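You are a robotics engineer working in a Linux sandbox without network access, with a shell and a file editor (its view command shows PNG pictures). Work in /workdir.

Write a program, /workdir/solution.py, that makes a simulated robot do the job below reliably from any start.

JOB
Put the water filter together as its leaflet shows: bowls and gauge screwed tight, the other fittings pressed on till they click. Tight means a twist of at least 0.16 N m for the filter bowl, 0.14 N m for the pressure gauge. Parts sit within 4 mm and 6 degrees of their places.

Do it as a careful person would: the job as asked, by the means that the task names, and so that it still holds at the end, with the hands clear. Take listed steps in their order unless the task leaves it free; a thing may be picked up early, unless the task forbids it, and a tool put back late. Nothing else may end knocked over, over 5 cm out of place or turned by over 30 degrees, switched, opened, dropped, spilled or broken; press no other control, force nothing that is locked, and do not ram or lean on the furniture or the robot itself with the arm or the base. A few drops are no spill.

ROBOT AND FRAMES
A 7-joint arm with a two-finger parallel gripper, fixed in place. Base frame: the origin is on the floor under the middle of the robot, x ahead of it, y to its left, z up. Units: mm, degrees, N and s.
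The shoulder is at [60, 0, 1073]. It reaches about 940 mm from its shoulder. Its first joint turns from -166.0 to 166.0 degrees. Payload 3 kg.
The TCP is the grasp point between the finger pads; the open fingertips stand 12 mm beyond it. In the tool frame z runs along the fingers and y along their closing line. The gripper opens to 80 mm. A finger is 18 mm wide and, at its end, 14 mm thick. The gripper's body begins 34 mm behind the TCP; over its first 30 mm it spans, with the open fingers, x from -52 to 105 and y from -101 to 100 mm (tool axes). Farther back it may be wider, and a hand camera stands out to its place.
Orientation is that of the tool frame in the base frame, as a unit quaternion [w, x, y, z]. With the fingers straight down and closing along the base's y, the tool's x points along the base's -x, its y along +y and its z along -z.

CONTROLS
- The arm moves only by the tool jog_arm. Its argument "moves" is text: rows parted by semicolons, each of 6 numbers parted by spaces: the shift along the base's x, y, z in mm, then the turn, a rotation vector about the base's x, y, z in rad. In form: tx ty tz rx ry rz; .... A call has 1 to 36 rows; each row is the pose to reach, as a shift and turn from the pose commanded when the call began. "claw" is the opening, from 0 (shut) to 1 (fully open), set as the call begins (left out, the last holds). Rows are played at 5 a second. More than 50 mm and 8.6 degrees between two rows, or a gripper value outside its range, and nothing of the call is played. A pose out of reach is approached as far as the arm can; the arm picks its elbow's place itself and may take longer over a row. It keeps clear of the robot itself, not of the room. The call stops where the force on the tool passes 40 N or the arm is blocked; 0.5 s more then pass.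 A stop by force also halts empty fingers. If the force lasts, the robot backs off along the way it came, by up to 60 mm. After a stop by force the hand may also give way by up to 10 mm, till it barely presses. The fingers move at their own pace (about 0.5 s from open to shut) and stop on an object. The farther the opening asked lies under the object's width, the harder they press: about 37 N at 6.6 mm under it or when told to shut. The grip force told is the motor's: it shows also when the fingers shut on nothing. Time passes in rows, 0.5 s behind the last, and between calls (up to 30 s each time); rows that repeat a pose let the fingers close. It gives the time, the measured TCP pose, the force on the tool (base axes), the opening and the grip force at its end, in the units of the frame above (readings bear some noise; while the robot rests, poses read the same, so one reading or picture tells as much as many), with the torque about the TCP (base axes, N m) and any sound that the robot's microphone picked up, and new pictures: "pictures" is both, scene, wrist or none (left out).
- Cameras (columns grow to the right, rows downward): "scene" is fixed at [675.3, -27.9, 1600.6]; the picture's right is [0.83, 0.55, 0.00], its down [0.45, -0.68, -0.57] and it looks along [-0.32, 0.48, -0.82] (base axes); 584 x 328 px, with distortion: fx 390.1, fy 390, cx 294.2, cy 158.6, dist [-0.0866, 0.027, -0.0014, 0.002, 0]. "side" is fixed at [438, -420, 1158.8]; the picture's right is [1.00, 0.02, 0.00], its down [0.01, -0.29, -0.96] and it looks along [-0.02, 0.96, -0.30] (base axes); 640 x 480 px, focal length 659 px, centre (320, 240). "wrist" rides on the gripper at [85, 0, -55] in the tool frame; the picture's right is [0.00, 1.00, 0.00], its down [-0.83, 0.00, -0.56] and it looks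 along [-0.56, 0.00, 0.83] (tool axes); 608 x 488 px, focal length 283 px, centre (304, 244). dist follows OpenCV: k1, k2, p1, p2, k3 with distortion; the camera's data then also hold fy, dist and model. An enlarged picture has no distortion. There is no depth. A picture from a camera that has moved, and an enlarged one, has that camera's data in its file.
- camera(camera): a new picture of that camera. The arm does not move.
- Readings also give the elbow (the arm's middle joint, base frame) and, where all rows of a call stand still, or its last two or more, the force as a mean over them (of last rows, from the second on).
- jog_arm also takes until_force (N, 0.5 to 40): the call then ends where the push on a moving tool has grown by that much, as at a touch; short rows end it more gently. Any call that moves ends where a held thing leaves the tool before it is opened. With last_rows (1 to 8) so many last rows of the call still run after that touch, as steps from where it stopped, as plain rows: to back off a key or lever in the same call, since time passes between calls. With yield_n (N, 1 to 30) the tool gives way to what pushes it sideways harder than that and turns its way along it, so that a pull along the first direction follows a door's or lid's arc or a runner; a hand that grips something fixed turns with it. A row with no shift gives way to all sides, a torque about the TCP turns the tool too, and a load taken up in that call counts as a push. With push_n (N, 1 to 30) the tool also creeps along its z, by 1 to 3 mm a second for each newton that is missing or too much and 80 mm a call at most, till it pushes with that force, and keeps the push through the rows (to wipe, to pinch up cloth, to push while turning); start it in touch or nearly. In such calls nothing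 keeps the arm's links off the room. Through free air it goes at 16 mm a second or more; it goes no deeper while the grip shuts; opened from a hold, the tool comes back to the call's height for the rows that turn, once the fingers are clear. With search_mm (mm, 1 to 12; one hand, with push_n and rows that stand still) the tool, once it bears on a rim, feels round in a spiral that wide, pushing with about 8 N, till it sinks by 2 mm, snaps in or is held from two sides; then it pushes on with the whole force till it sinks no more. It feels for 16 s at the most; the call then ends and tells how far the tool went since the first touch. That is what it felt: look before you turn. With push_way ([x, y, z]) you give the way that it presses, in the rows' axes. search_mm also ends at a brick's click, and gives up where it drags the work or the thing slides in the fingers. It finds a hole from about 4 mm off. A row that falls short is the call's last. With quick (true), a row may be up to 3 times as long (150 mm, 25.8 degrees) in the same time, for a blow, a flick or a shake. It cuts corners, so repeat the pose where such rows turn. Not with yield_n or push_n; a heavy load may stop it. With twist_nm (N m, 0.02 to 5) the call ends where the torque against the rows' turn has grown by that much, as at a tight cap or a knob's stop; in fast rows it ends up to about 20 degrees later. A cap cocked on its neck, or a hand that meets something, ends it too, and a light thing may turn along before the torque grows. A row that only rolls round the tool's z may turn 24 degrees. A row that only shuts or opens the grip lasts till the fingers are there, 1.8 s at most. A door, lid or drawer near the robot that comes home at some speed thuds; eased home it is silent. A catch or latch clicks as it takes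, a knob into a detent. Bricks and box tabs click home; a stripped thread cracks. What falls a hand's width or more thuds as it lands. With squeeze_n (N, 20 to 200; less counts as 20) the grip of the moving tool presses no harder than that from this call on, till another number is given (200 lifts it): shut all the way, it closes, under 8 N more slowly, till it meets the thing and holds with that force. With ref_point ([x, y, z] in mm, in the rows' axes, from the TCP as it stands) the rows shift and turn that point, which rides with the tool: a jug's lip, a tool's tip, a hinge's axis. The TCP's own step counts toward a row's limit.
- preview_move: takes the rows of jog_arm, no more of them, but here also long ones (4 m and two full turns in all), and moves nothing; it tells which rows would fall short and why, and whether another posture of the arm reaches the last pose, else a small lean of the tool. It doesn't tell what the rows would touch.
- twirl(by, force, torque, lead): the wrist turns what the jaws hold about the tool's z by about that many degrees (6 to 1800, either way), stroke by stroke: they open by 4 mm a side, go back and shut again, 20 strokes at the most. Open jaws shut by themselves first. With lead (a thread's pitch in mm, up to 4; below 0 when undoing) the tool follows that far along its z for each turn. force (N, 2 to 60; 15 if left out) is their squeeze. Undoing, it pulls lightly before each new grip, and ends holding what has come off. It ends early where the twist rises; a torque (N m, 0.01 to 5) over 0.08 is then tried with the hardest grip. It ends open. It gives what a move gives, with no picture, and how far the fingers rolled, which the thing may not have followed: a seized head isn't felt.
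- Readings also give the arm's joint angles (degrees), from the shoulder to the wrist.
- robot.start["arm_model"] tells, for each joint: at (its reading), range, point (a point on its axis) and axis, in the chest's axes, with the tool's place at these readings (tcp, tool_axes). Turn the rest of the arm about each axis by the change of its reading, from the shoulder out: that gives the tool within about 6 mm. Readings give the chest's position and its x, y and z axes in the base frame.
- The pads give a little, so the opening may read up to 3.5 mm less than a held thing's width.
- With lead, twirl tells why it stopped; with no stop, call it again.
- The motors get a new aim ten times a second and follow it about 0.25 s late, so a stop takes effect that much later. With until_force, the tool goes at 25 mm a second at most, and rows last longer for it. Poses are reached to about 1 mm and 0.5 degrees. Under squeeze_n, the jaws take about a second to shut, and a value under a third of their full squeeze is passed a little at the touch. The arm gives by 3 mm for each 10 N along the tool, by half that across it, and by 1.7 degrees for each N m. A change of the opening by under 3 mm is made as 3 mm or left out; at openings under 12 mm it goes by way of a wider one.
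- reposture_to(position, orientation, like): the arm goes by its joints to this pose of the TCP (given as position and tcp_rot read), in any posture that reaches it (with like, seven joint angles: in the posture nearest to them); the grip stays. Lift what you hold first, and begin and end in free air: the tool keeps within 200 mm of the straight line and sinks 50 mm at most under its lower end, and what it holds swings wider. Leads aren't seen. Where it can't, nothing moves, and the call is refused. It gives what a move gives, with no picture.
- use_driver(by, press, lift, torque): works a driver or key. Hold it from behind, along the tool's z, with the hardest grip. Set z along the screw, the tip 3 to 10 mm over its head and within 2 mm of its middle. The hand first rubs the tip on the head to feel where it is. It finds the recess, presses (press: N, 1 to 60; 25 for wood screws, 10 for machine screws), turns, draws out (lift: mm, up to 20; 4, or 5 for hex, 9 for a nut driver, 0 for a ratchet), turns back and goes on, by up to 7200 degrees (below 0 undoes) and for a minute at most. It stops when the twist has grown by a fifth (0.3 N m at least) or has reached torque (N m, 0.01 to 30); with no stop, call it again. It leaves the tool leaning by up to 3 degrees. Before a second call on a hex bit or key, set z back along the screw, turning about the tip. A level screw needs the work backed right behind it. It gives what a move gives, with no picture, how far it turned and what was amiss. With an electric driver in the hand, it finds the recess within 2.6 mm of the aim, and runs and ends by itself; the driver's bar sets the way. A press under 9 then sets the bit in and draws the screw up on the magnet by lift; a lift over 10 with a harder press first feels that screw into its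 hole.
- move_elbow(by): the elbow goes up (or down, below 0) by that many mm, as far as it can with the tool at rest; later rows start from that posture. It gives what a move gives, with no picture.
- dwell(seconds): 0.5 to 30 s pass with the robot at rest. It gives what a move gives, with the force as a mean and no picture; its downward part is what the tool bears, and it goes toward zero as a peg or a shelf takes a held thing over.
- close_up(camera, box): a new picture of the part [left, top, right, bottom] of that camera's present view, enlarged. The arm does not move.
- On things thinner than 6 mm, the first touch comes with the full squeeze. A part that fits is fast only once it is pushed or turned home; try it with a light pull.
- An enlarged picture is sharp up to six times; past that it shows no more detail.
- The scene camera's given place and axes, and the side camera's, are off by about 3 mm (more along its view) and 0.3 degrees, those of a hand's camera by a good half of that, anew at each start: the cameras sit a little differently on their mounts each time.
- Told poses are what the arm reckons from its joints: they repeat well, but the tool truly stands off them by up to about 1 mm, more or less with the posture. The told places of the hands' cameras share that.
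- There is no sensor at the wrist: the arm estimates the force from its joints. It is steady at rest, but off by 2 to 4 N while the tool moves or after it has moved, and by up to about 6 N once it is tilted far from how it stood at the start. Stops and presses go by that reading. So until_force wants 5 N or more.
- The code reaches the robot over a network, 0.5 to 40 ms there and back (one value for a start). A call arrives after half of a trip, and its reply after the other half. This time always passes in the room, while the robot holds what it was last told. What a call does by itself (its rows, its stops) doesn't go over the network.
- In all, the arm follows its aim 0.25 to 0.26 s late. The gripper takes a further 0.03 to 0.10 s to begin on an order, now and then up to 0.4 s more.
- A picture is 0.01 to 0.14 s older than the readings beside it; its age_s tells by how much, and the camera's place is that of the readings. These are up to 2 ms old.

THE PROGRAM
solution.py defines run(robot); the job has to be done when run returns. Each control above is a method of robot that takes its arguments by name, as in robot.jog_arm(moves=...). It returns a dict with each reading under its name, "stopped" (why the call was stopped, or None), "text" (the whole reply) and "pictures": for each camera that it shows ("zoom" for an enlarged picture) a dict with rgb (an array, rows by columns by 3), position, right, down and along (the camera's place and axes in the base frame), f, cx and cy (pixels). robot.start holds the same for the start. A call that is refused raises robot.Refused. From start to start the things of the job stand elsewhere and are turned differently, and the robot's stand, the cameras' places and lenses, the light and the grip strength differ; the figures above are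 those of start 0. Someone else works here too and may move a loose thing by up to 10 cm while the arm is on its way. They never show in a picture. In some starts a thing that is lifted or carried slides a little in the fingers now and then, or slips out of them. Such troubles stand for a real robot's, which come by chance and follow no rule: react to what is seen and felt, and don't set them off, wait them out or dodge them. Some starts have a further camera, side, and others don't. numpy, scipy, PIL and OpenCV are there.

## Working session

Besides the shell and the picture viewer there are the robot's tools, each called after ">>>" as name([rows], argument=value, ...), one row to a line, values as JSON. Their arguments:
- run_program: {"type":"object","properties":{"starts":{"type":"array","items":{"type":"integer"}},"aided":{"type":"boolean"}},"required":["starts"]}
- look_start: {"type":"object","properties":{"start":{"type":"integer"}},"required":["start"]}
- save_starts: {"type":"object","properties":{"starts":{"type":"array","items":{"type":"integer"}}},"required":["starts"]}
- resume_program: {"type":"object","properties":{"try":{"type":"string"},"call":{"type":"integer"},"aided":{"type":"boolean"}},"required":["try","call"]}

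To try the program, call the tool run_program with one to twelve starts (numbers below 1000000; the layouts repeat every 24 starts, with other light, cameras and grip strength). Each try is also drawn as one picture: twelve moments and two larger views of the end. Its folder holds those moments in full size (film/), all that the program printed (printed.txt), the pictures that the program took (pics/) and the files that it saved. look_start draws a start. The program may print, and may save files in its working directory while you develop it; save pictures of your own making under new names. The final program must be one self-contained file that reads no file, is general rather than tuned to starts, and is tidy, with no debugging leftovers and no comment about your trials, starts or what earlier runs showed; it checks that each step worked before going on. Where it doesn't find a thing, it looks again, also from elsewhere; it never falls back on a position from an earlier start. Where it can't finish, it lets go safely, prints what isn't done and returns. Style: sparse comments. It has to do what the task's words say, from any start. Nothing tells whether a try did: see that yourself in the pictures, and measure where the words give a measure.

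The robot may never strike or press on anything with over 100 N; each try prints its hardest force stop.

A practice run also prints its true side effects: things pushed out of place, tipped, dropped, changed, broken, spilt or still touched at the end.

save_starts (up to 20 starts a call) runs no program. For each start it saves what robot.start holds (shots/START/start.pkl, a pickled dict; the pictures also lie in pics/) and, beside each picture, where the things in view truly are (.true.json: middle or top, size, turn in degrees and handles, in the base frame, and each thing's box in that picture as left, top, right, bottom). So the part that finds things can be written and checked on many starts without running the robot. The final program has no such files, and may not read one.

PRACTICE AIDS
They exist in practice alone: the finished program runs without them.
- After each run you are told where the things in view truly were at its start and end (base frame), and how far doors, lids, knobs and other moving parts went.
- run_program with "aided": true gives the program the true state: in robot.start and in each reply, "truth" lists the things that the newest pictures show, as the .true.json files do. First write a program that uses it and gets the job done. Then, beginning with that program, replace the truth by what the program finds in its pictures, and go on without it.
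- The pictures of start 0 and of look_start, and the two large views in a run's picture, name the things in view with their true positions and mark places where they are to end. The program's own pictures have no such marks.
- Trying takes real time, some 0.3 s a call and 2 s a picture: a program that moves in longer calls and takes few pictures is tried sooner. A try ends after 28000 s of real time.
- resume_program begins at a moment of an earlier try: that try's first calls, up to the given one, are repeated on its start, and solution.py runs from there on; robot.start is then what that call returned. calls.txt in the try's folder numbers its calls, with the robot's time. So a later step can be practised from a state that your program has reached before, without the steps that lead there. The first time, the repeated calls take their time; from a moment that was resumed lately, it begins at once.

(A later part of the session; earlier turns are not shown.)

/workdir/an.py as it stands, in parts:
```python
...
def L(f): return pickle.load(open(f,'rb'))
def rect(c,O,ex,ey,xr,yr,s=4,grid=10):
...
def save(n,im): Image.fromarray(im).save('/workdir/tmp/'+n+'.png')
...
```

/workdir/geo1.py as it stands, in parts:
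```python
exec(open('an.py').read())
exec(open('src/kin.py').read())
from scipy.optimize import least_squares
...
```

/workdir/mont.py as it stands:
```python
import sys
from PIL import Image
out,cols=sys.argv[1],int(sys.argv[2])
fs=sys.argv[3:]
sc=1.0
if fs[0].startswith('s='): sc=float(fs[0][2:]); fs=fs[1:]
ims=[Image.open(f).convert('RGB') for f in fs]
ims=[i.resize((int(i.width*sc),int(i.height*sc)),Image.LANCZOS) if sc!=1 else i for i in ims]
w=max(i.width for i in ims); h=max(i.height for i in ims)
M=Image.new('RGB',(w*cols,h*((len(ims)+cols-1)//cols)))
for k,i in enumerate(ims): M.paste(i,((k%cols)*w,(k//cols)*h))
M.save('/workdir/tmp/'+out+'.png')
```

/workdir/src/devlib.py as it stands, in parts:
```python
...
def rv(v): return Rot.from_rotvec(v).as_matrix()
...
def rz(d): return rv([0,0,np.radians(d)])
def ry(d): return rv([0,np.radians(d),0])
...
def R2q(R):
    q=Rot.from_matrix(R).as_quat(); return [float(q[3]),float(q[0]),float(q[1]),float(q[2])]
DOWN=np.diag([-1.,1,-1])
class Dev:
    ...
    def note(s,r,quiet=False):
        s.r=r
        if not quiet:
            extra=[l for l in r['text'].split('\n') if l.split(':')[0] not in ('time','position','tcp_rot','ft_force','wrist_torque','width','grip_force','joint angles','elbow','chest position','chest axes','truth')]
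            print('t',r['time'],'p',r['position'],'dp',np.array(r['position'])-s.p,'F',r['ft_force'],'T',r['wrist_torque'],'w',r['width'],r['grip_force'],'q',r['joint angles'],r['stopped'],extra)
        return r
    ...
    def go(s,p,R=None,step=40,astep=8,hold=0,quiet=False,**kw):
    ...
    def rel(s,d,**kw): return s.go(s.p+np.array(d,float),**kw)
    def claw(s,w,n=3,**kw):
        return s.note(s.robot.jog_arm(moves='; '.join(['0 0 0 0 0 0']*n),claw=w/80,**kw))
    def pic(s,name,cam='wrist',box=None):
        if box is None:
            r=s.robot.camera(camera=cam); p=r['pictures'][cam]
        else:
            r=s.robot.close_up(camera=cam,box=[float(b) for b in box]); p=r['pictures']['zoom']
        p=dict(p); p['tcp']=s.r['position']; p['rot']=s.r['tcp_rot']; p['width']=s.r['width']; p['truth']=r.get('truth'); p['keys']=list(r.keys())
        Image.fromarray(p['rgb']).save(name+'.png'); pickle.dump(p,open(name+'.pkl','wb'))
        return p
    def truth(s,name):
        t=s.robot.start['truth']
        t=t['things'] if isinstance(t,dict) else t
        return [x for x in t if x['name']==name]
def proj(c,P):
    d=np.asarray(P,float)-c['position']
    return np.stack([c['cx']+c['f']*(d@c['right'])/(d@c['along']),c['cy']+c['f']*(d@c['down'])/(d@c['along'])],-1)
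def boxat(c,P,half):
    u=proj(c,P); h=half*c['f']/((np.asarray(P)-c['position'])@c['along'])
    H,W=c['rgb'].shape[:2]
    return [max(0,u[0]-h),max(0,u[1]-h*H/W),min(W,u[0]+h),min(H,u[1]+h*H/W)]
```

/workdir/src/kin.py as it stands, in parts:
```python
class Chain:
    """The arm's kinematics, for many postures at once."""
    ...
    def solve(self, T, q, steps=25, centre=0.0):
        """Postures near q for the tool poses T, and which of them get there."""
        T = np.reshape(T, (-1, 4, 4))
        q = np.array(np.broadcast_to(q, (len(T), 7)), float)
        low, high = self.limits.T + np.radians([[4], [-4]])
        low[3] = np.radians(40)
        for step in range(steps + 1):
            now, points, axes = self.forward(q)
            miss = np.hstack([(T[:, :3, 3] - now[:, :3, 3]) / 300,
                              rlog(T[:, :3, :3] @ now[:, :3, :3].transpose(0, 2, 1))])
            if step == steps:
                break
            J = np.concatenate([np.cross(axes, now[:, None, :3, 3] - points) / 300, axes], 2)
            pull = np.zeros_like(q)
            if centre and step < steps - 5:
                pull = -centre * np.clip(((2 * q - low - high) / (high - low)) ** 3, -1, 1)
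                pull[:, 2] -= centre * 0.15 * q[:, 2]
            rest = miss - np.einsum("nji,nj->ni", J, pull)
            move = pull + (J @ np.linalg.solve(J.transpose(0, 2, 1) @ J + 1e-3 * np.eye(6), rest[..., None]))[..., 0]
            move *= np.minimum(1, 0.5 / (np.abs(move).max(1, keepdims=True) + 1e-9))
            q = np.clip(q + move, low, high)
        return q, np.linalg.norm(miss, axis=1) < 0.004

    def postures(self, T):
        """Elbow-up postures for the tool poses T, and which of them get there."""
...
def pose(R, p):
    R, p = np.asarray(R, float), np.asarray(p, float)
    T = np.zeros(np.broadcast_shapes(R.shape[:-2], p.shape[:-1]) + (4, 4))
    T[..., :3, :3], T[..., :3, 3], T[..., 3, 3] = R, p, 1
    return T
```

View /workdir/tmp/a.png

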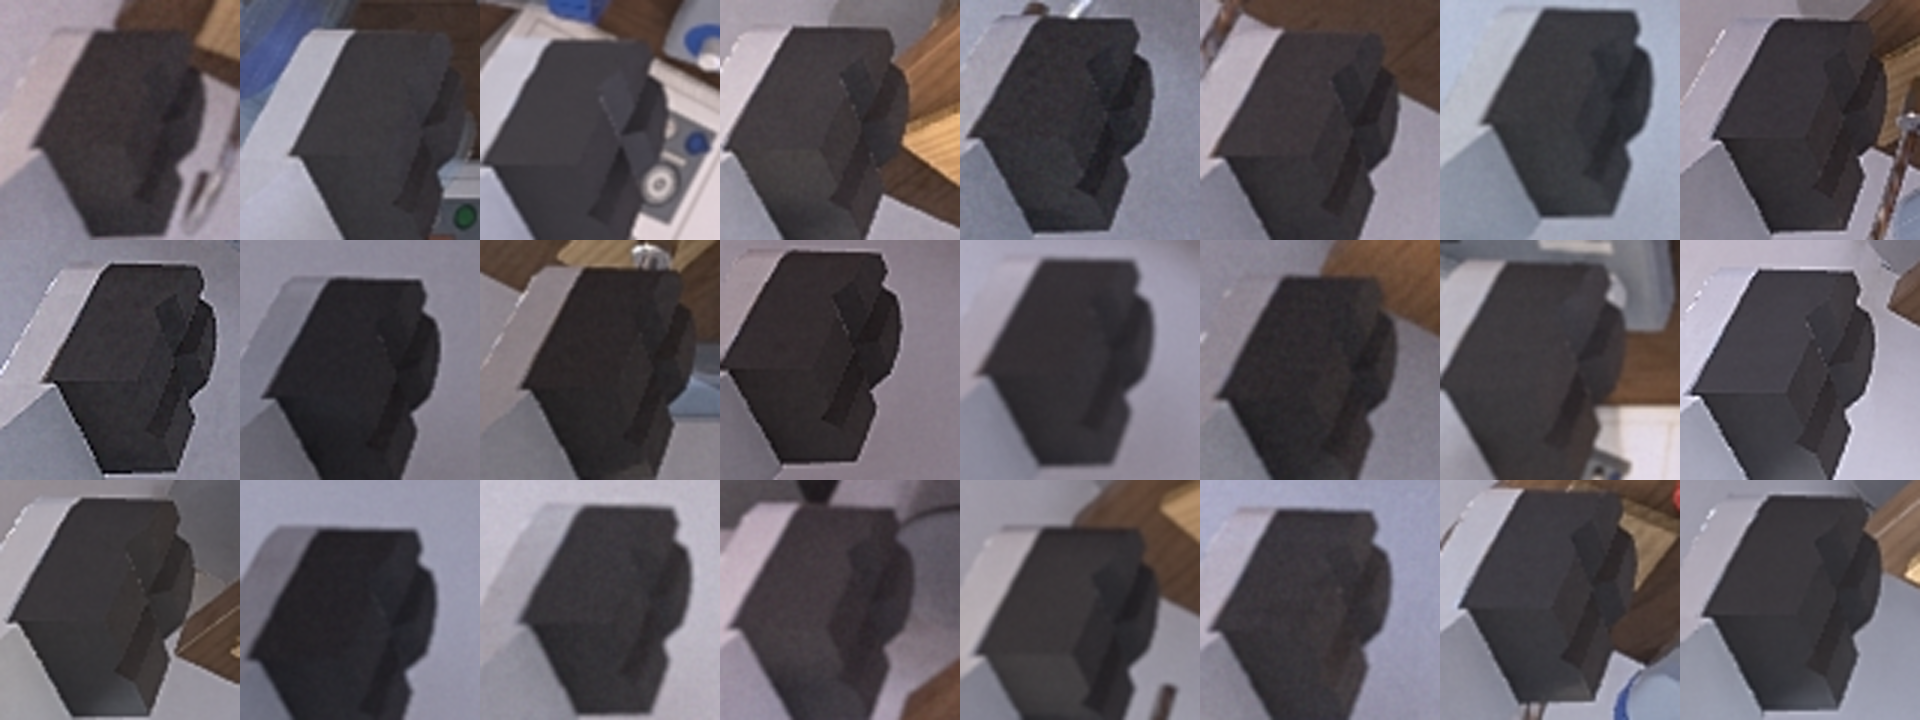

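```bash
cd /workdir; python3 - <<'E'
s=open('src/kin.py').read()
s=s.replace("""pull = -centre * np.clip(((2 * q - low - high) / (high - low)) ** 3, -1, 1)
                pull[:, 2] -= centre * 0.15 * q[:, 2]""","""pull = -centre * ((2 * q - low - high) / (high - low)) ** 9
                pull[:, 2] -= centre * q[:, 2]""")
open('src/kin.py','w').write(s)
E
cat >> src/devlib.py <<'E'
def goto(d,ch,T,quiet=True):
    q,ok=ch.postures(T)
    if not ok[0]: print('no ik'); return False
    r=d.robot.reposture_to(position=[float(x) for x in T[:3,3]],orientation=R2q(T[:3,:3]),like=[float(x) for x in np.degrees(q[0])]); d.p=T[:3,3].copy(); d.R=T[:3,:3].copy(); d.note(r,quiet)
    return True
E
cat > src/e4.py <<'E'
def run(robot):
    d=Dev(robot); ch=Chain(robot.start)
    b=d.truth('filter base')[0]; B=np.array(b['centre'])-[0,0,10]; Rb=rz(b['yaw'])
    rad=B-[60,0,0]; az=np.degrees(np.arctan2(rad[1],rad[0]))
    for w in (80,40,0):
        d.claw(w,n=4,quiet=True)
        d.pic(f'f{w}')
        if w==0: d.pic(f'f{w}z',box=[234,305,374,417])
        else:
            u=w*1.5+15
            d.pic(f'f{w}l',box=[304-u-70,305,304-u+70,417]); d.pic(f'f{w}r',box=[304+u-70,305,304+u+70,417])
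    d.claw(80,quiet=True)
    k=0
    for a,t,dist,x in [(0,0,260,0),(0,0,170,-60),(0,0,170,60),(0,-20,230,0),(0,20,400,0),(80,10,240,0),(-80,10,240,0),(160,20,230,0),(160,34,400,0),(160,0,190,0),(160,-15,230,0)]:
        R=rz(az+a)@ry(t)@DOWN
        along=R@np.array([-0.5627,0,0.8267])
        cam=B+Rb@[x,0,0]-along*dist+R[:,0]*0
        T=pose(R,cam-R@[85,0,-55.]+[0,0,35])
        T0=T.copy(); T0[2,3]=max(T[2,3],980)
        if not goto(d,ch,T0): continue
        d.go(T[:3,3],R,hold=2,quiet=True)
        c=d.pic(f'b{k}'); 
        d.pic(f'b{k}z',box=boxat(c,B+Rb@[x,0,0],min(140,dist*.55))); k+=1
        d.go(T0[:3,3],R,quiet=True)
E
sed -i 's/def claw(s,w,n=3,\*\*kw):/def claw(s,w,n=3,quiet=False,**kw):/; s/claw=w\/80,\*\*kw))/claw=w\/80,**kw),quiet)/' src/devlib.py
cat > mk.sh <<'E'
#!/bin/bash
cat /workdir/src/devlib.py /workdir/src/kin.py "$1" > /workdir/solution.py
E
./mk.sh src/e4.py
```

```text
(no output)
```

>>> run_program(starts=[0,14,17], aided=true)

```text
start 0: the program ran to its end; ended at 58 s after 62 calls; force stops 0; side effects: none; picture: runs/008_start0/film.png
truly, at the start (base frame, mm): filter base middle [495.0, 502.0, 770.0], turned -45.0 degrees; cartridge seal middle [585.0, 605.0, 736.0], turned -55.0 degrees; sediment cartridge middle [394.0, 775.0, 777.0], turned -69.0 degrees; cartridge seal middle [317.0, 581.0, 736.0], turned 133.0 degrees; carbon cartridge middle [296.0, 528.0, 777.0], turned 125.0 degrees; cartridge seal middle [647.0, 545.0, 736.0], turned -104.0 degrees; ceramic cartridge middle [221.0, 416.0, 777.0], turned -96.0 degrees; filter bowl middle [731.0, 458.0, 758.0], turned 122.0 degrees; filter bowl middle [666.0, 370.0, 758.0], turned -35.0 degrees; filter bowl middle [554.0, 288.0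, 758.0], turned 130.0 degrees; inlet elbow middle [350.0, 373.0, 740.0], turned -155.0 degrees; pressure gauge middle [392.0, 426.0, 744.0], turned 144.0 degrees; drain cap middle [107.0, 531.0, 740.0], turned -15.0 degrees; tap knob middle [147.0, 607.0, 742.0], turned -176.0 degrees; filter spout middle [491.0, 214.0, 815.0], turned -31.0 degrees
truly, at the end (base frame, mm): filter base middle [495.0, 502.0, 770.0], turned -45.0 degrees; cartridge seal middle [585.0, 605.0, 736.0], turned -55.0 degrees; sediment cartridge middle [394.0, 775.0, 777.0], turned -69.0 degrees; cartridge seal middle [317.0, 581.0, 736.0], turned 133.0 degrees; carbon cartridge middle [296.0, 528.0, 777.0], turned 125.0 degrees; cartridge seal middle [647.0, 545.0, 736.0], turned -104.0 degrees; ceramic cartridge middle [221.0, 416.0, 777.0], turned -96.0 degrees; filter bowl middle [731.0, 458.0, 758.0], turned 122.0 degrees; filter bowl middle [666.0, 370.0, 758.0], turned -35.0 degrees; filter bowl middle [554.0, 288.0, 758.0], turned 130.0 degrees; inlet elbow middle [350.0, 373.0, 740.0], turned -155.0 degrees; pressure gauge middle [392.0, 426.0, 744.0], turned 144.0 degrees; drain cap middle [107.0, 531.0, 740.0], turned -15.0 degrees; tap knob middle [147.0, 607.0, 742.0], turned -176.0 degrees; filter spout middle [491.0, 214.0, 815.0], turned -31.0 degrees; water filter leaflet middle [704.0, 706.0, 863.0], turned -44.0 degrees
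no ik

start 14: the program ran to its end; ended at 61 s after 67 calls; force stops 0; side effects: none; picture: runs/008_start14/film.png
truly, at the start (base frame, mm): filter base middle [690.0, -21.0, 770.0], turned -96.0 degrees; cartridge seal middle [518.0, -29.0, 736.0], turned -159.0 degrees; sediment cartridge middle [816.0, -51.0, 777.0], turned 177.0 degrees; cartridge seal middle [452.0, 38.0, 736.0], turned -32.0 degrees; carbon cartridge middle [814.0, 217.0, 777.0], turned -102.0 degrees; cartridge seal middle [690.0, 204.0, 736.0], turned 108.0 degrees; ceramic cartridge middle [540.0, 119.0, 777.0], turned -141.0 degrees; filter bowl middle [781.0, -267.0, 758.0], turned 22.0 degrees; filter bowl middle [819.0, -118.0, 758.0], turned 125.0 degrees; filter bowl middle [616.0, -215.0, 758.0], turned -5.0 degrees; inlet elbow middle [461.0, 146.0, 740.0], turned 33.0 degrees; pressure gauge middle [489.0, 262.0, 744.0], turned 127.0 degrees; drain cap middle [825.0, 21.0, 740.0], turned -136.0 degrees; tap knob middle [514.0, 23.0, 742.0], turned 11.0 degrees; filter spout middle [485.0, -169.0, 815.0], turned -88.0 degrees; jar lid middle [605.0, 361.0, 738.0], turned 0.0 degrees
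truly, at the end (base frame, mm): filter base middle [690.0, -21.0, 770.0], turned -96.0 degrees; cartridge seal middle [518.0, -29.0, 736.0], turned -159.0 degrees; sediment cartridge middle [816.0, -51.0, 777.0], turned 177.0 degrees; cartridge seal middle [452.0, 38.0, 736.0], turned -32.0 degrees; carbon cartridge middle [814.0, 217.0, 777.0], turned -102.0 degrees; cartridge seal middle [690.0, 204.0, 736.0], turned 108.0 degrees; ceramic cartridge middle [540.0, 119.0, 777.0], turned -141.0 degrees; filter bowl middle [781.0, -267.0, 758.0], turned 22.0 degrees; filter bowl middle [819.0, -118.0, 758.0], turned 125.0 degrees; filter bowl middle [616.0, -215.0, 758.0], turned -5.0 degrees; inlet elbow middle [461.0, 146.0, 740.0], turned 33.0 degrees; pressure gauge middle [489.0, 262.0, 744.0], turned 127.0 degrees; drain cap middle [825.0, 21.0, 740.0], turned -136.0 degrees; tap knob middle [514.0, 23.0, 742.0], turned 11.0 degrees; filter spout middle [485.0, -169.0, 815.0], turned -88.0 degrees; water filter leaflet middle [994.0, 5.0, 863.0], turned -90.0 degrees

start 17: the program ran to its end; ended at 66 s after 67 calls; force stops 0; side effects: none; picture: runs/008_start17/film.png
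truly, at the start (base frame, mm): filter base middle [460.0, 467.0, 770.0], turned -45.0 degrees; cartridge seal middle [521.0, 608.0, 736.0], turned -120.0 degrees; sediment cartridge middle [347.0, 354.0, 777.0], turned 174.0 degrees; cartridge seal middle [622.0, 503.0, 736.0], turned 32.0 degrees; carbon cartridge middle [253.0, 572.0, 777.0], turned 149.0 degrees; cartridge seal middle [368.0, 601.0, 736.0], turned 138.0 degrees; ceramic cartridge middle [310.0, 623.0, 777.0], turned 61.0 degrees; filter bowl middle [719.0, 396.0, 758.0], turned 123.0 degrees; filter bowl middle [600.0, 357.0, 758.0], turned 44.0 degrees; filter bowl middle [555.0, 220.0, 758.0], turned -71.0 degrees; inlet elbow middle [418.0, 708.0, 740.0], turned 101.0 degrees; pressure gauge middle [270.0, 481.0, 744.0], turned 76.0 degrees; drain cap middle [422.0, 335.0, 740.0], turned -178.0 degrees; tap knob middle [323.0, 423.0, 742.0], turned -22.0 degrees; filter spout middle [426.0, 210.0, 815.0], turned -33.0 degrees; spout holder middle [423.0, 212.0, 743.0], turned -33.0 degrees
truly, at the end (base frame, mm): filter base middle [460.0, 467.0, 770.0], turned -45.0 degrees; cartridge seal middle [521.0, 608.0, 736.0], turned -120.0 degrees; sediment cartridge middle [347.0, 354.0, 777.0], turned 174.0 degrees; cartridge seal middle [622.0, 503.0, 736.0], turned 32.0 degrees; carbon cartridge middle [253.0, 572.0, 777.0], turned 149.0 degrees; cartridge seal middle [368.0, 601.0, 736.0], turned 138.0 degrees; ceramic cartridge middle [310.0, 623.0, 777.0], turned 61.0 degrees; filter bowl middle [719.0, 396.0, 758.0], turned 123.0 degrees; filter bowl middle [600.0, 357.0, 758.0], turned 44.0 degrees; filter bowl middle [555.0, 220.0, 758.0], turned -71.0 degrees; inlet elbow middle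 [418.0, 708.0, 740.0], turned 101.0 degrees; pressure gauge middle [270.0, 481.0, 744.0], turned 76.0 degrees; drain cap middle [422.0, 335.0, 740.0], turned -178.0 degrees; tap knob middle [323.0, 423.0, 742.0], turned -22.0 degrees; filter spout middle [426.0, 210.0, 815.0], turned -33.0 degrees; water filter leaflet middle [714.0, 634.0, 863.0], turned -46.0 degrees
```

```bash
cd /workdir; cat > geo2.py <<'E'
exec(open('an.py').read())
exec(open('src/kin.py').read())
import glob,os
from scipy.optimize import least_squares
from scipy.ndimage import map_coordinates, gaussian_filter
starts={0:(495,502,-45),14:(690,-21,-96),17:(460,467,-45)}
cs=[];poses=0
for si,s in enumerate(starts):
    for k in range(11):
        f=f'runs/008_start{s}/b{k}z.pkl'
        if not os.path.exists(f): continue
        c=L(f); c['im']=gaussian_filter(c['rgb'].astype(np.float32),(1,1,0)); c['si']=si; c['pi']=len(cs); cs.append(c)
names='top fx fy dr px py nh nr lx ly lw lh'.split()
g0=[760,52,-42,16.3,85,27,16,24,85,-11,20,4.5]
ng=len(g0)
x0=np.array(g0+sum([list(v)+[0]*6 for v in starts.values()],[])+[0]*3*len(cs),float)
sig=np.array([50]*ng+([50]*3+[2,2,2,.2,.2,.2])*3+[.5]*3*len(cs))
def cam(c,x):
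    e=x[ng+c['si']*9+3:][:6]; a=x[ng+27+3*c['pi']:][:3]
    A=np.column_stack([c['right'],c['down'],c['along']]); d=dict(c)
    d['position']=c['position']+A@e[:3]+a; A=A@rv(np.radians(e[3:])); d['right'],d['down'],d['along']=A.T; return d
def model(x,si):
    g=dict(zip(names,x)); P=[];N=[];I=[]
    a=np.linspace(0,2*np.pi,24,endpoint=False); e=np.stack([np.cos(a),np.sin(a),0*a],1)
    def circ(c,r,i): P.append(np.array(c)+r*e); N.append(e); I.extend([i]*24)
    def seg(a,b,n,i,k=6): P.append(np.linspace(a,b,k)); N.append(np.tile(n,(k,1))); I.extend([i]*k)
    for k in range(-2,3): circ([k*g['fx'],g['fy'],0],g['dr'],0)
    for k in range(-1,2):
        circ([k*g['px'],g['py'],g['nh']],g['nr'],1)
        for s in (-1,1):
            seg([k*g['lx']-17,g['ly']+s*g['lh'],0],[k*g['lx']+17,g['ly']+s*g['lh'],0],[0,s,0],2)
            seg([k*g['lx']+s*g['lw'],g['ly']-3,0],[k*g['lx']+s*g['lw'],g['ly']+3,0],[s,0,0],2,3)
    b=x[ng+si*9:][:3]
    Rb=rz(b[2]); return np.vstack(P)@Rb.T+[b[0],b[1],g['top']],np.vstack(N)@Rb.T,np.array(I)
x=x0.copy()
for reach in [4,3,1.5,1]:
    obs=[]
    for c in cs:
        d=cam(c,x); P,N,I=model(x,c['si']); u=proj(d,P); t=proj(d,P+0.1*np.cross([0,0,1],N))-u; n=np.stack([t[:,1],-t[:,0]],1); n/=np.linalg.norm(n,axis=1,keepdims=True)
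        s=c['f']/((P.mean(0)-c['position'])@c['along']); ts=np.arange(-reach*s,reach*s,.2); U=u[:,None]+ts[:,None]*n[:,None]-.5
        pr=np.stack([map_coordinates(c['im'][...,k],[U[...,1],U[...,0]],order=3,mode='nearest') for k in range(3)],-1)
        g=np.linalg.norm(np.gradient(pr,axis=1),axis=2)*5; j=g.argmax(1)
        ok=(g.max(1)>4)&(j>0)&(j<len(ts)-1)&(u[:,0]>5)&(u[:,0]<603)&(u[:,1]>5)&(u[:,1]<483)
        ok&=(I!=1)|(((P-c['position'])*N).sum(1)>0)
        obs.append((ok,u+ts[j][:,None]*n,n,s))
    def res(x):
        M=[model(x,si)[0] for si in range(3)]; out=[(((proj(cam(c,x),M[c['si']])-o[1])*o[2]).sum(1)/o[3])[o[0]] for c,o in zip(cs,obs)]
        return np.concatenate(out)
    for it in range(4):
        r=res(x); J=np.stack([(res(x+1e-3*np.eye(len(x))[i])-r)/1e-3 for i in range(len(x))],1)
        w=1/(1+(r/(.15*reach))**2)/.3**2
        x=x-np.linalg.solve(J.T@(J*w[:,None])+np.diag(1/sig**2),J.T@(w*r)+(x-x0)/sig**2)
    print(np.median(abs(r)))
print({k:round(float(v),2) for k,v in zip(names,x)}); print(x[ng:ng+27].reshape(3,9)); print(x[ng+27:].reshape(-1,3).std(0))
out={}
for si,s in enumerate(starts): out[s]=x[ng+si*9:][:9]
pickle.dump((out,[{k:v for k,v in cam(c,x).items() if k!='im'} for c in cs]),open('tmp/cal.pkl','wb'))
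E
time python3 geo2.py
```

```text
0.0902308261959269
0.060867806238704456
0.051007415690467406
0.06008150001057673
{'top': 762.47, 'fx': 51.98, 'fy': -42.16, 'dr': 16.37, 'px': 85.0, 'py': 25.83, 'nh': 13.78, 'nr': 24.26, 'lx': 85.02, 'ly': -11.67, 'lw': 20.0, 'lh': 4.52}
[[494.65 501.2  -45.04   0.71  -1.05  -2.74  -0.03  -0.06   0.16]
 [690.27 -21.05 -95.68   0.12   1.3    3.78   0.05   0.06  -0.03]
 [459.27 465.64 -45.    -1.33  -1.35   4.21  -0.     0.04  -0.1 ]]
[0.14 0.13 0.16]
real	0m7.300s
user	0m8.778s
sys	0m0.282s
```

```bash
cd /workdir; python3 -c "
exec(open('an.py').read())
cal=L('tmp/cal.pkl')[0]
ims=[]
for s in (0,14,17):
  row=[]
  for n,w in (('f80r',80),('f40r',40),('f0z',0)):
    c=L(f'runs/008_start{s}/{n}.pkl'); e=cal[s][3:]
    A=np.column_stack([[0,1,0],[-.8267,0,-.5627],[-.5627,0,.8267]])
    c['position']=np.array([85,0,-55])+A@e[:3]; A=A@rv(np.radians(e[3:])); c['right'],c['down'],c['along']=A.T
    row.append(rect(c,[8.7,w/2,0],[0,1,0],[0,0,1],(-6,26),(-18,16),14,2))
  ims.append(np.hstack(row))
save('a',np.vstack(ims))
"; cd runs/008_start14; python3 ../../mont.py b 3 f80.png f80r.png f40r.png
```

```text
(no output)
```

View /workdir/tmp/a.png

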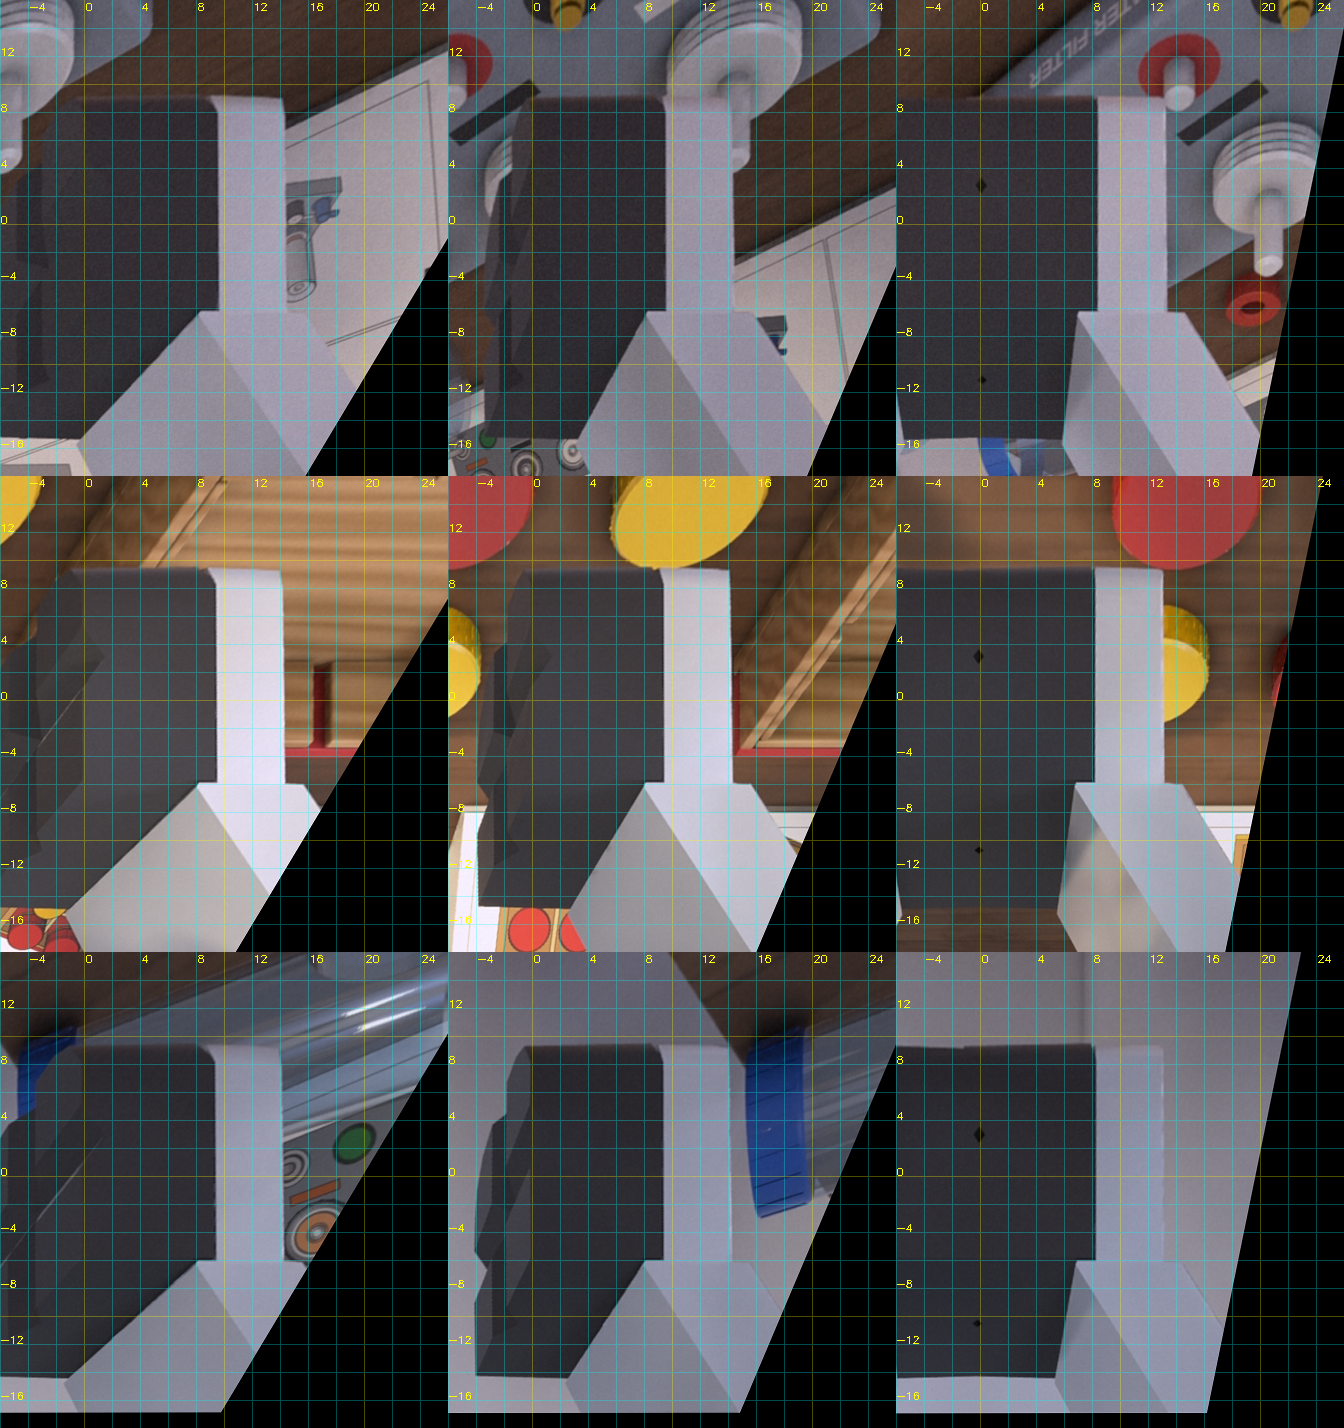

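```bash
cd /workdir; python3 - <<'E'
s=open('src/devlib.py').read()
s=s.replace("""print('t',r['time'],'p',r['position'],'dp',np.array(r['position'])-s.p,'F',r['ft_force'],'T',r['wrist_torque'],'w',r['width'],r['grip_force'],'q',r['joint angles'],r['stopped'],extra)""",
"""print(r['time'],r['position'],'F',r['ft_force'],'T',r['wrist_torque'],'w',r['width'],r['grip_force'],r['stopped'] or '',*[e for e in extra if not e.startswith(('joints allow','mean force'))])""")
open('src/devlib.py','w').write(s)
E
cat > src/e5.py <<'E'
B=np.array([494.65,501.2,762]); Rb=rz(-45.04)
def pick(d,ch,T,w,up=120):
    T0=T.copy(); T0[2,3]+=up+60
    goto(d,ch,T0); d.claw(w,quiet=True)
    d.go(T[:3,3]+[0,0,20],T[:3,:3],quiet=True); d.go(T[:3,3],step=8,hold=1,quiet=True)
    d.claw(0,n=5); d.rel([0,0,up+60],hold=2)
def run(robot):
    d=Dev(robot); ch=Chain(robot.start); side=robot.start['pictures']['side']
    R=rz(45)@DOWN
    for k,(p,x) in enumerate([([317,581],-85),([585,605],0),([647,545],85)]):
        print('seal',k)
        Rg=R if k==0 else rz(45)@ry(-25)@DOWN
        pick(d,ch,pose(Rg,[*p,743.5 if k==0 else 745.5]),50)
        d.pic(f'seal{k}',box=[204,270,404,430])
        t=B+Rb@[x,26,0]
        goto(d,ch,pose(Rg,t+[0,0,170]))
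        d.go(t+[0,0,67],Rg,hold=2)
        d.pic(f'seal{k}h')
        d.go(t+[0,0,20],step=4,until_force=6)
        d.pic(f'seal{k}s','side',boxat(side,t+[0,0,30],70))
        d.rel([0,0,0],hold=9,push_n=12,push_way=[0,0,-1])
        d.rel([0,0,0],hold=9,push_n=30,push_way=[0,0,-1])
        d.pic(f'seal{k}t','side',boxat(side,t+[0,0,30],70))
        d.claw(45); d.rel([0,0,150],quiet=True)
    for k,(p,x) in enumerate([([394,775],-85),([296,528],0),([221,416],85)]):
        print('cart',k)
        Rg=R if k else rz(45)@ry(-25)@DOWN
        pick(d,ch,pose(Rg,[*p,815]),60)
        d.pic(f'cart{k}')
        t=B+Rb@[x,26,0]
        goto(d,ch,pose(Rg,t+[0,0,240]))
        d.go(t+[0,0,140],Rg,hold=2)
        d.pic(f'cart{k}h')
        d.go(t+[0,0,100],step=4,until_force=6)
        d.pic(f'cart{k}s','side',boxat(side,t+[0,0,50],90))
        d.rel([0,0,0],hold=9,push_n=12,push_way=[0,0,-1])
        d.rel([0,0,0],hold=9,push_n=30,push_way=[0,0,-1])
        d.pic(f'cart{k}t','side',boxat(side,t+[0,0,50],90))
        d.claw(55); d.rel([0,0,120],quiet=True)
E
./mk.sh src/e5.py
```

```text
(no output)
```

>>> run_program(starts=[0], aided=true)

```text
start 0: the program ran to its end; ended at 145 s after 102 calls; force stops 4, the hardest at 55 N; side effects: none; picture: runs/009_start0/film.png
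truly, at the start (base frame, mm): filter base middle [495.0, 502.0, 770.0], turned -45.0 degrees; cartridge seal middle [585.0, 605.0, 736.0], turned -55.0 degrees; sediment cartridge middle [394.0, 775.0, 777.0], turned -69.0 degrees; cartridge seal middle [317.0, 581.0, 736.0], turned 133.0 degrees; carbon cartridge middle [296.0, 528.0, 777.0], turned 125.0 degrees; cartridge seal middle [647.0, 545.0, 736.0], turned -104.0 degrees; ceramic cartridge middle [221.0, 416.0, 777.0], turned -96.0 degrees; filter bowl middle [731.0, 458.0, 758.0], turned 122.0 degrees; filter bowl middle [666.0, 370.0, 758.0], turned -35.0 degrees; filter bowl middle [554.0, 288.0, 758.0], turned 130.0 degrees; inlet elbow middle [350.0, 373.0, 740.0], turned -155.0 degrees; pressure gauge middle [392.0, 426.0, 744.0], turned 144.0 degrees; drain cap middle [107.0, 531.0, 740.0], turned -15.0 degrees; tap knob middle [147.0, 607.0, 742.0], turned -176.0 degrees; filter spout middle [491.0, 214.0, 815.0], turned -31.0 degrees
truly, at the end (base frame, mm): filter base middle [495.0, 502.0, 770.0], turned -45.0 degrees; cartridge seal middle [585.0, 605.0, 736.0], turned -55.0 degrees; sediment cartridge middle [454.0, 581.0, 837.0], turned -68.0 degrees; cartridge seal middle [454.0, 581.0, 784.0], turned 132.0 degrees; carbon cartridge middle [513.0, 521.0, 825.0], turned 123.0 degrees; cartridge seal middle [647.0, 545.0, 736.0], turned -104.0 degrees; ceramic cartridge middle [574.0, 460.0, 825.0], turned -95.0 degrees; filter bowl middle [731.0, 458.0, 758.0], turned 122.0 degrees; filter bowl middle [666.0, 370.0, 758.0], turned -35.0 degrees; filter bowl middle [554.0, 288.0, 758.0], turned 130.0 degrees; inlet elbow middle [350.0, 373.0, 740.0], turned -155.0 degrees; pressure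 gauge middle [392.0, 426.0, 744.0], turned 144.0 degrees; drain cap middle [107.0, 531.0, 740.0], turned -15.0 degrees; tap knob middle [147.0, 607.0, 742.0], turned -176.0 degrees; filter spout middle [491.0, 214.0, 815.0], turned -31.0 degrees; water filter leaflet middle [704.0, 706.0, 863.0], turned -44.0 degrees
38.4 36.9  stops so far: 4, the hardest at 55 N
87.3 [453.2, 580.4, 874.8] F [0.9, -1.7, 1.8] T [0.1, 0.03, 0.11] w 38.4 37.0 stopped in row 9: the force on the tool changed by as much as was asked; the commanded pose now lies on the row's line, as far along as the tool got stops so far: 4, the hardest at 55 N stopped in row 9: the force on the tool changed by as much as was asked; the commanded pose now lies on the row's line, as far along as the tool got
90.0 [453.1, 580.4, 874.8] F [1.6, -2.3, 11.4] T [-0.06, 0.16, 0.1] w 38.4 36.8  stops so far: 4, the hardest at 55 N
92.5 [453.9, 581.3, 874.6] F [0.1, -4.6, 28.7] T [-0.06, 0.19, 0.11] w 38.4 36.8  stops so far: 4, the hardest at 55 N
94.6 [454.6, 581.4, 873.9] F [1.0, -0.4, 1.4] T [-0.06, 0.13, 0.1] w 55.4 0.1  stops so far: 4, the hardest at 55 N
cart 1
102.8 [296.1, 528.0, 815.1] F [0.4, -0.5, 1.2] T [0.04, 0.08, -0.01] w 37.9 36.9  stops so far: 4, the hardest at 55 N
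104.7 [295.6, 527.8, 995.2] F [0.0, 0.3, -0.1] T [0.03, 0.07, -0.07] w 37.9 37.0  stops so far: 4, the hardest at 55 N
108.0 [513.1, 519.4, 901.4] F [0.5, -1.6, 0.5] T [0.0, 0.02, -0.05] w 37.9 37.0  stops so far: 4, the hardest at 55 N
110.7 [513.2, 519.9, 862.9] F [-0.4, -1.2, 3.2] T [0.06, -0.09, -0.01] w 37.9 36.5  stops so far: 4, the hardest at 55 N
113.4 [513.4, 520.2, 862.9] F [0.4, -2.5, 12.1] T [0.03, 0.1, -0.02] w 37.9 36.8  stops so far: 4, the hardest at 55 N
116.0 [513.8, 520.8, 862.7] F [-7.4, -8.1, 30.2] T [0.1, 0.06, 0.19] w 37.9 37.3  stops so far: 4, the hardest at 55 N
118.4 [514.0, 520.8, 862.5] F [0.2, -0.9, 1.3] T [0.09, -0.04, -0.06] w 54.8 0.1  stops so far: 4, the hardest at 55 N
cart 2
127.4 [221.2, 415.6, 815.3] F [0.2, -1.1, 1.3] T [0.17, 0.07, 0.01] w 38.2 37.3  stops so far: 4, the hardest at 55 N
129.3 [220.9, 415.2, 995.1] F [0.2, -0.8, -1.6] T [-0.06, 0.09, -0.02] w 38.2 37.3  stops so far: 4, the hardest at 55 N
133.3 [573.1, 459.3, 902.1] F [0.2, -1.4, -0.1] T [0.08, 0.09, 0.02] w 38.2 36.5  stops so far: 4, the hardest at 55 N
136.0 [573.4, 459.5, 863.0] F [-0.5, -0.6, 2.0] T [-0.06, -0.02, 0.07] w 38.2 37.3  stops so far: 4, the hardest at 55 N
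138.7 [573.4, 459.4, 863.0] F [-3.7, -3.5, 10.5] T [0.0, -0.06, 0.05] w 38.2 36.5  stops so far: 4, the hardest at 55 N
141.3 [573.5, 459.5, 862.9] F [-8.3, -7.8, 27.7] T [-0.1, -0.11, 0.02] w 38.2 36.6  stops so far: 4, the hardest at 55 N
144.1 [573.6, 459.6, 862.8] F [0.6, -0.1, 0.9] T [-0.12, 0.05, 0.07] w 55.1 0.0  stops so far: 4, the hardest at 55 N
```

```bash
cd /workdir/runs/009_start0; cut -c1-200 printed.txt | sed 's/stops so far.*//' | head -42; python3 ../../mont.py a 4 s=0.75 seal0.png seal0h.png seal0s.png seal0t.png cart0.png cart0h.png cart0s.png cart0t.png; cat ../008_start0/printed.txt | head; python3 ../../mont.py b 4 s=0.75 film/0[2-5]*
```

```text
seal 0
7.9 [316.8, 581.4, 743.5] F [1.2, -1.6, 0.7] T [0.19, 0.18, 0.03] w 25.0 35.4 
9.8 [316.8, 580.6, 923.8] F [0.8, 0.0, 0.7] T [-0.09, 0.17, 0.04] w 25.0 34.8 
12.8 [453.0, 580.1, 828.5] F [0.2, -1.9, 1.6] T [0.2, 0.08, 0.03] w 25.0 34.5 
14.5 [453.2, 580.0, 819.7] F [1.7, -1.7, 1.1] T [0.16, 0.16, -0.01] w 29.2 37.0 stopped in row 5: the force on the tool changed by as much as was asked; the commanded pose now lies on the row's line, 
17.2 [453.2, 580.0, 793.0] F [0.0, 0.6, 2.4] T [0.01, 0.08, 0.02] w 29.8 37.2 
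19.7 [453.5, 580.5, 791.2] F [-5.0, -9.6, 28.8] T [0.16, 0.24, 0.23] w 29.8 36.8 
22.2 [453.6, 580.6, 791.1] F [0.4, -1.1, 2.6] T [0.19, 0.12, 0.08] w 44.8 0.0 
seal 1
31.2 [585.0, 605.7, 795.8] F [1.3, -0.2, 0.8] T [-0.18, 0.27, 0.05] w 0.0 28.5  
33.2 [585.0, 605.6, 975.6] F [0.8, -1.4, 1.5] T [0.12, 0.11, 0.07] w 0.0 29.4  
36.6 [513.4, 519.2, 828.8] F [0.8, -0.2, 1.3] T [-0.03, 0.13, 0.08] w 0.0 28.6  
38.1 [513.3, 519.8, 824.3] F [-2.2, -3.9, 6.2] T [-0.21, 0.25, 0.08] w 0.0 28.5 stopped in row 4: the force on the tool changed by as much as was asked; the commanded pose now lies on the row's line, 
40.8 [513.3, 519.8, 824.3] F [-1.4, -3.6, 12.2] T [-0.2, 0.24, 0.09] w 0.0 28.6  
43.4 [513.2, 519.8, 824.3] F [-5.8, -9.3, 31.1] T [-0.33, 0.34, 0.07] w 0.0 28.4  
45.8 [513.7, 520.0, 824.3] F [1.2, 0.0, 2.9] T [-0.23, 0.25, 0.1] w 44.5 0.1  
seal 2
55.0 [653.7, 549.8, 789.1] F [0.6, -0.9, 2.5] T [0.05, 0.18, 0.04] w 0.0 25.8  
57.0 [652.9, 550.0, 969.3] F [-0.5, 0.1, 0.5] T [-0.11, -0.09, -0.03] w 0.0 26.3  
60.5 [573.3, 459.4, 829.0] F [1.3, -1.0, 2.1] T [0.06, 0.25, 0.13] w 0.0 25.9  
61.9 [573.6, 459.5, 824.3] F [0.9, -0.2, 1.4] T [-0.03, 0.11, 0.08] w 0.0 26.2 stopped in row 4: the force on the tool changed by as much as was asked; the commanded pose now lies on the row's line, a
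64.7 [573.6, 459.5, 824.2] F [-2.4, -2.6, 12.0] T [-0.11, 0.16, 0.06] w 0.0 26.2  
67.2 [573.5, 459.5, 824.2] F [-8.0, -7.3, 31.0] T [-0.24, 0.24, 0.09] w 0.0 26.3  
69.6 [574.1, 459.8, 824.2] F [0.7, -0.3, 1.8] T [-0.04, 0.01, 0.07] w 44.6 0.0  
cart 0
79.0 [393.9, 775.2, 815.0] F [1.1, -1.9, 1.8] T [0.06, 0.24, 0.23] w 38.4 36.8  
80.9 [393.4, 774.9, 995.3] F [0.2, -1.1, 0.0] T [-0.01, -0.07, 0.2] w 38.4 37.0  
84.7 [452.4, 579.9, 901.8] F [0.7, -0.7, 1.1] T [-0.02, 0.14, 0.14] w 38.4 36.9  
87.3 [453.2, 580.4, 874.8] F [0.9, -1.7, 1.8] T [0.1, 0.03, 0.11] w 38.4 37.0 stopped in row 9: the force on the tool changed by as much as was asked; the commanded pose now lies on the row's line, as
90.0 [453.1, 580.4, 874.8] F [1.6, -2.3, 11.4] T [-0.06, 0.16, 0.1] w 38.4 36.8  
92.5 [453.9, 581.3, 874.6] F [0.1, -4.6, 28.7] T [-0.06, 0.19, 0.11] w 38.4 36.8  
94.6 [454.6, 581.4, 873.9] F [1.0, -0.4, 1.4] T [-0.06, 0.13, 0.1] w 55.4 0.1  
cart 1
102.8 [296.1, 528.0, 815.1] F [0.4, -0.5, 1.2] T [0.04, 0.08, -0.01] w 37.9 36.9  
104.7 [295.6, 527.8, 995.2] F [0.0, 0.3, -0.1] T [0.03, 0.07, -0.07] w 37.9 37.0  
108.0 [513.1, 519.4, 901.4] F [0.5, -1.6, 0.5] T [0.0, 0.02, -0.05] w 37.9 37.0  
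110.7 [513.2, 519.9, 862.9] F [-0.4, -1.2, 3.2] T [0.06, -0.09, -0.01] w 37.9 36.5  
113.4 [513.4, 520.2, 862.9] F [0.4, -2.5, 12.1] T [0.03, 0.1, -0.02] w 37.9 36.8  
116.0 [513.8, 520.8, 862.7] F [-7.4, -8.1, 30.2] T [0.1, 0.06, 0.19] w 37.9 37.3  
118.4 [514.0, 520.8, 862.5] F [0.2, -0.9, 1.3] T [0.09, -0.04, -0.06] w 54.8 0.1  
cart 2
127.4 [221.2, 415.6, 815.3] F [0.2, -1.1, 1.3] T [0.17, 0.07, 0.01] w 38.2 37.3  
no ik
```

View /workdir/tmp/a.png

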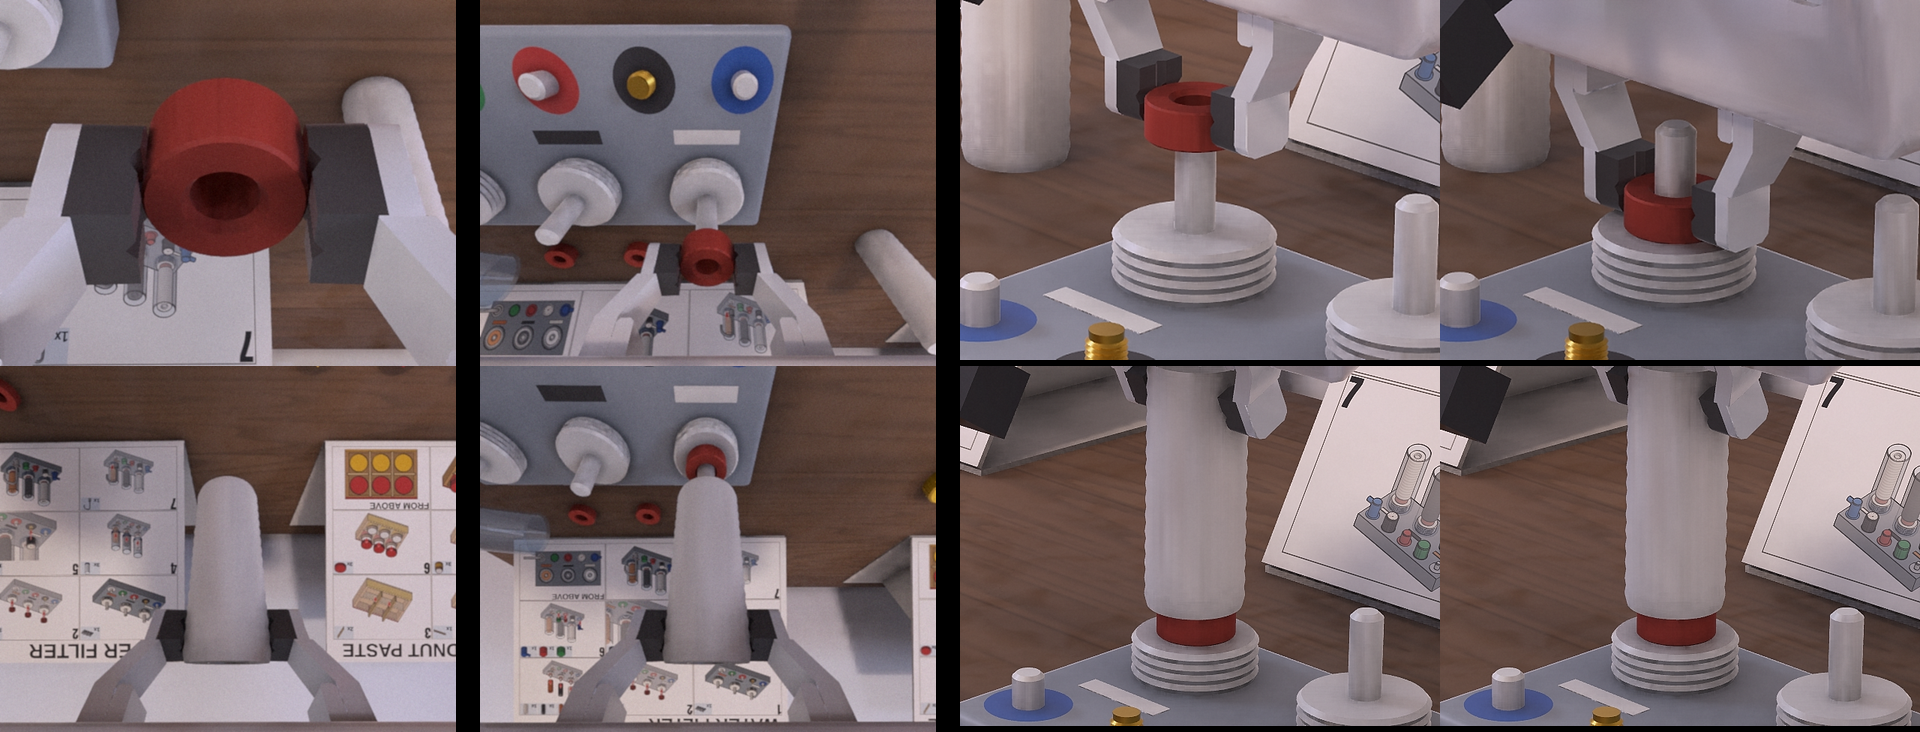

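```bash
cd /workdir; cat > src/e3.py <<'E'
def run(robot):
    d=Dev(robot); ch=Chain(robot.start)
    B=np.array(d.truth('filter base')[0]['centre'])
    rad=B-[60,0,0]; az=np.degrees(np.arctan2(rad[1],rad[0])); r0=np.hypot(*rad[:2])
    d.go([d.p[0],d.p[1],1120],d.R,quiet=True)
    for k,off in enumerate([250,20,-190]):
        cam=np.array([60,0,1190])+rz(az)@[r0-70,off,0]
        a=np.degrees(np.arctan2(cam[1],cam[0]-60))
        R=rz(a+165)@ry(34)@DOWN
        T=pose(R,cam-R@[85,0,-55.])
        goto(d,ch,T)
        d.pic(f's{k}')
    d.pic('f80',box=[114,250,494,488])
    d.claw(24,quiet=True)
    d.pic('f24',box=[204,290,404,450])
E
./mk.sh src/e3.py
```

```text
(no output)
```

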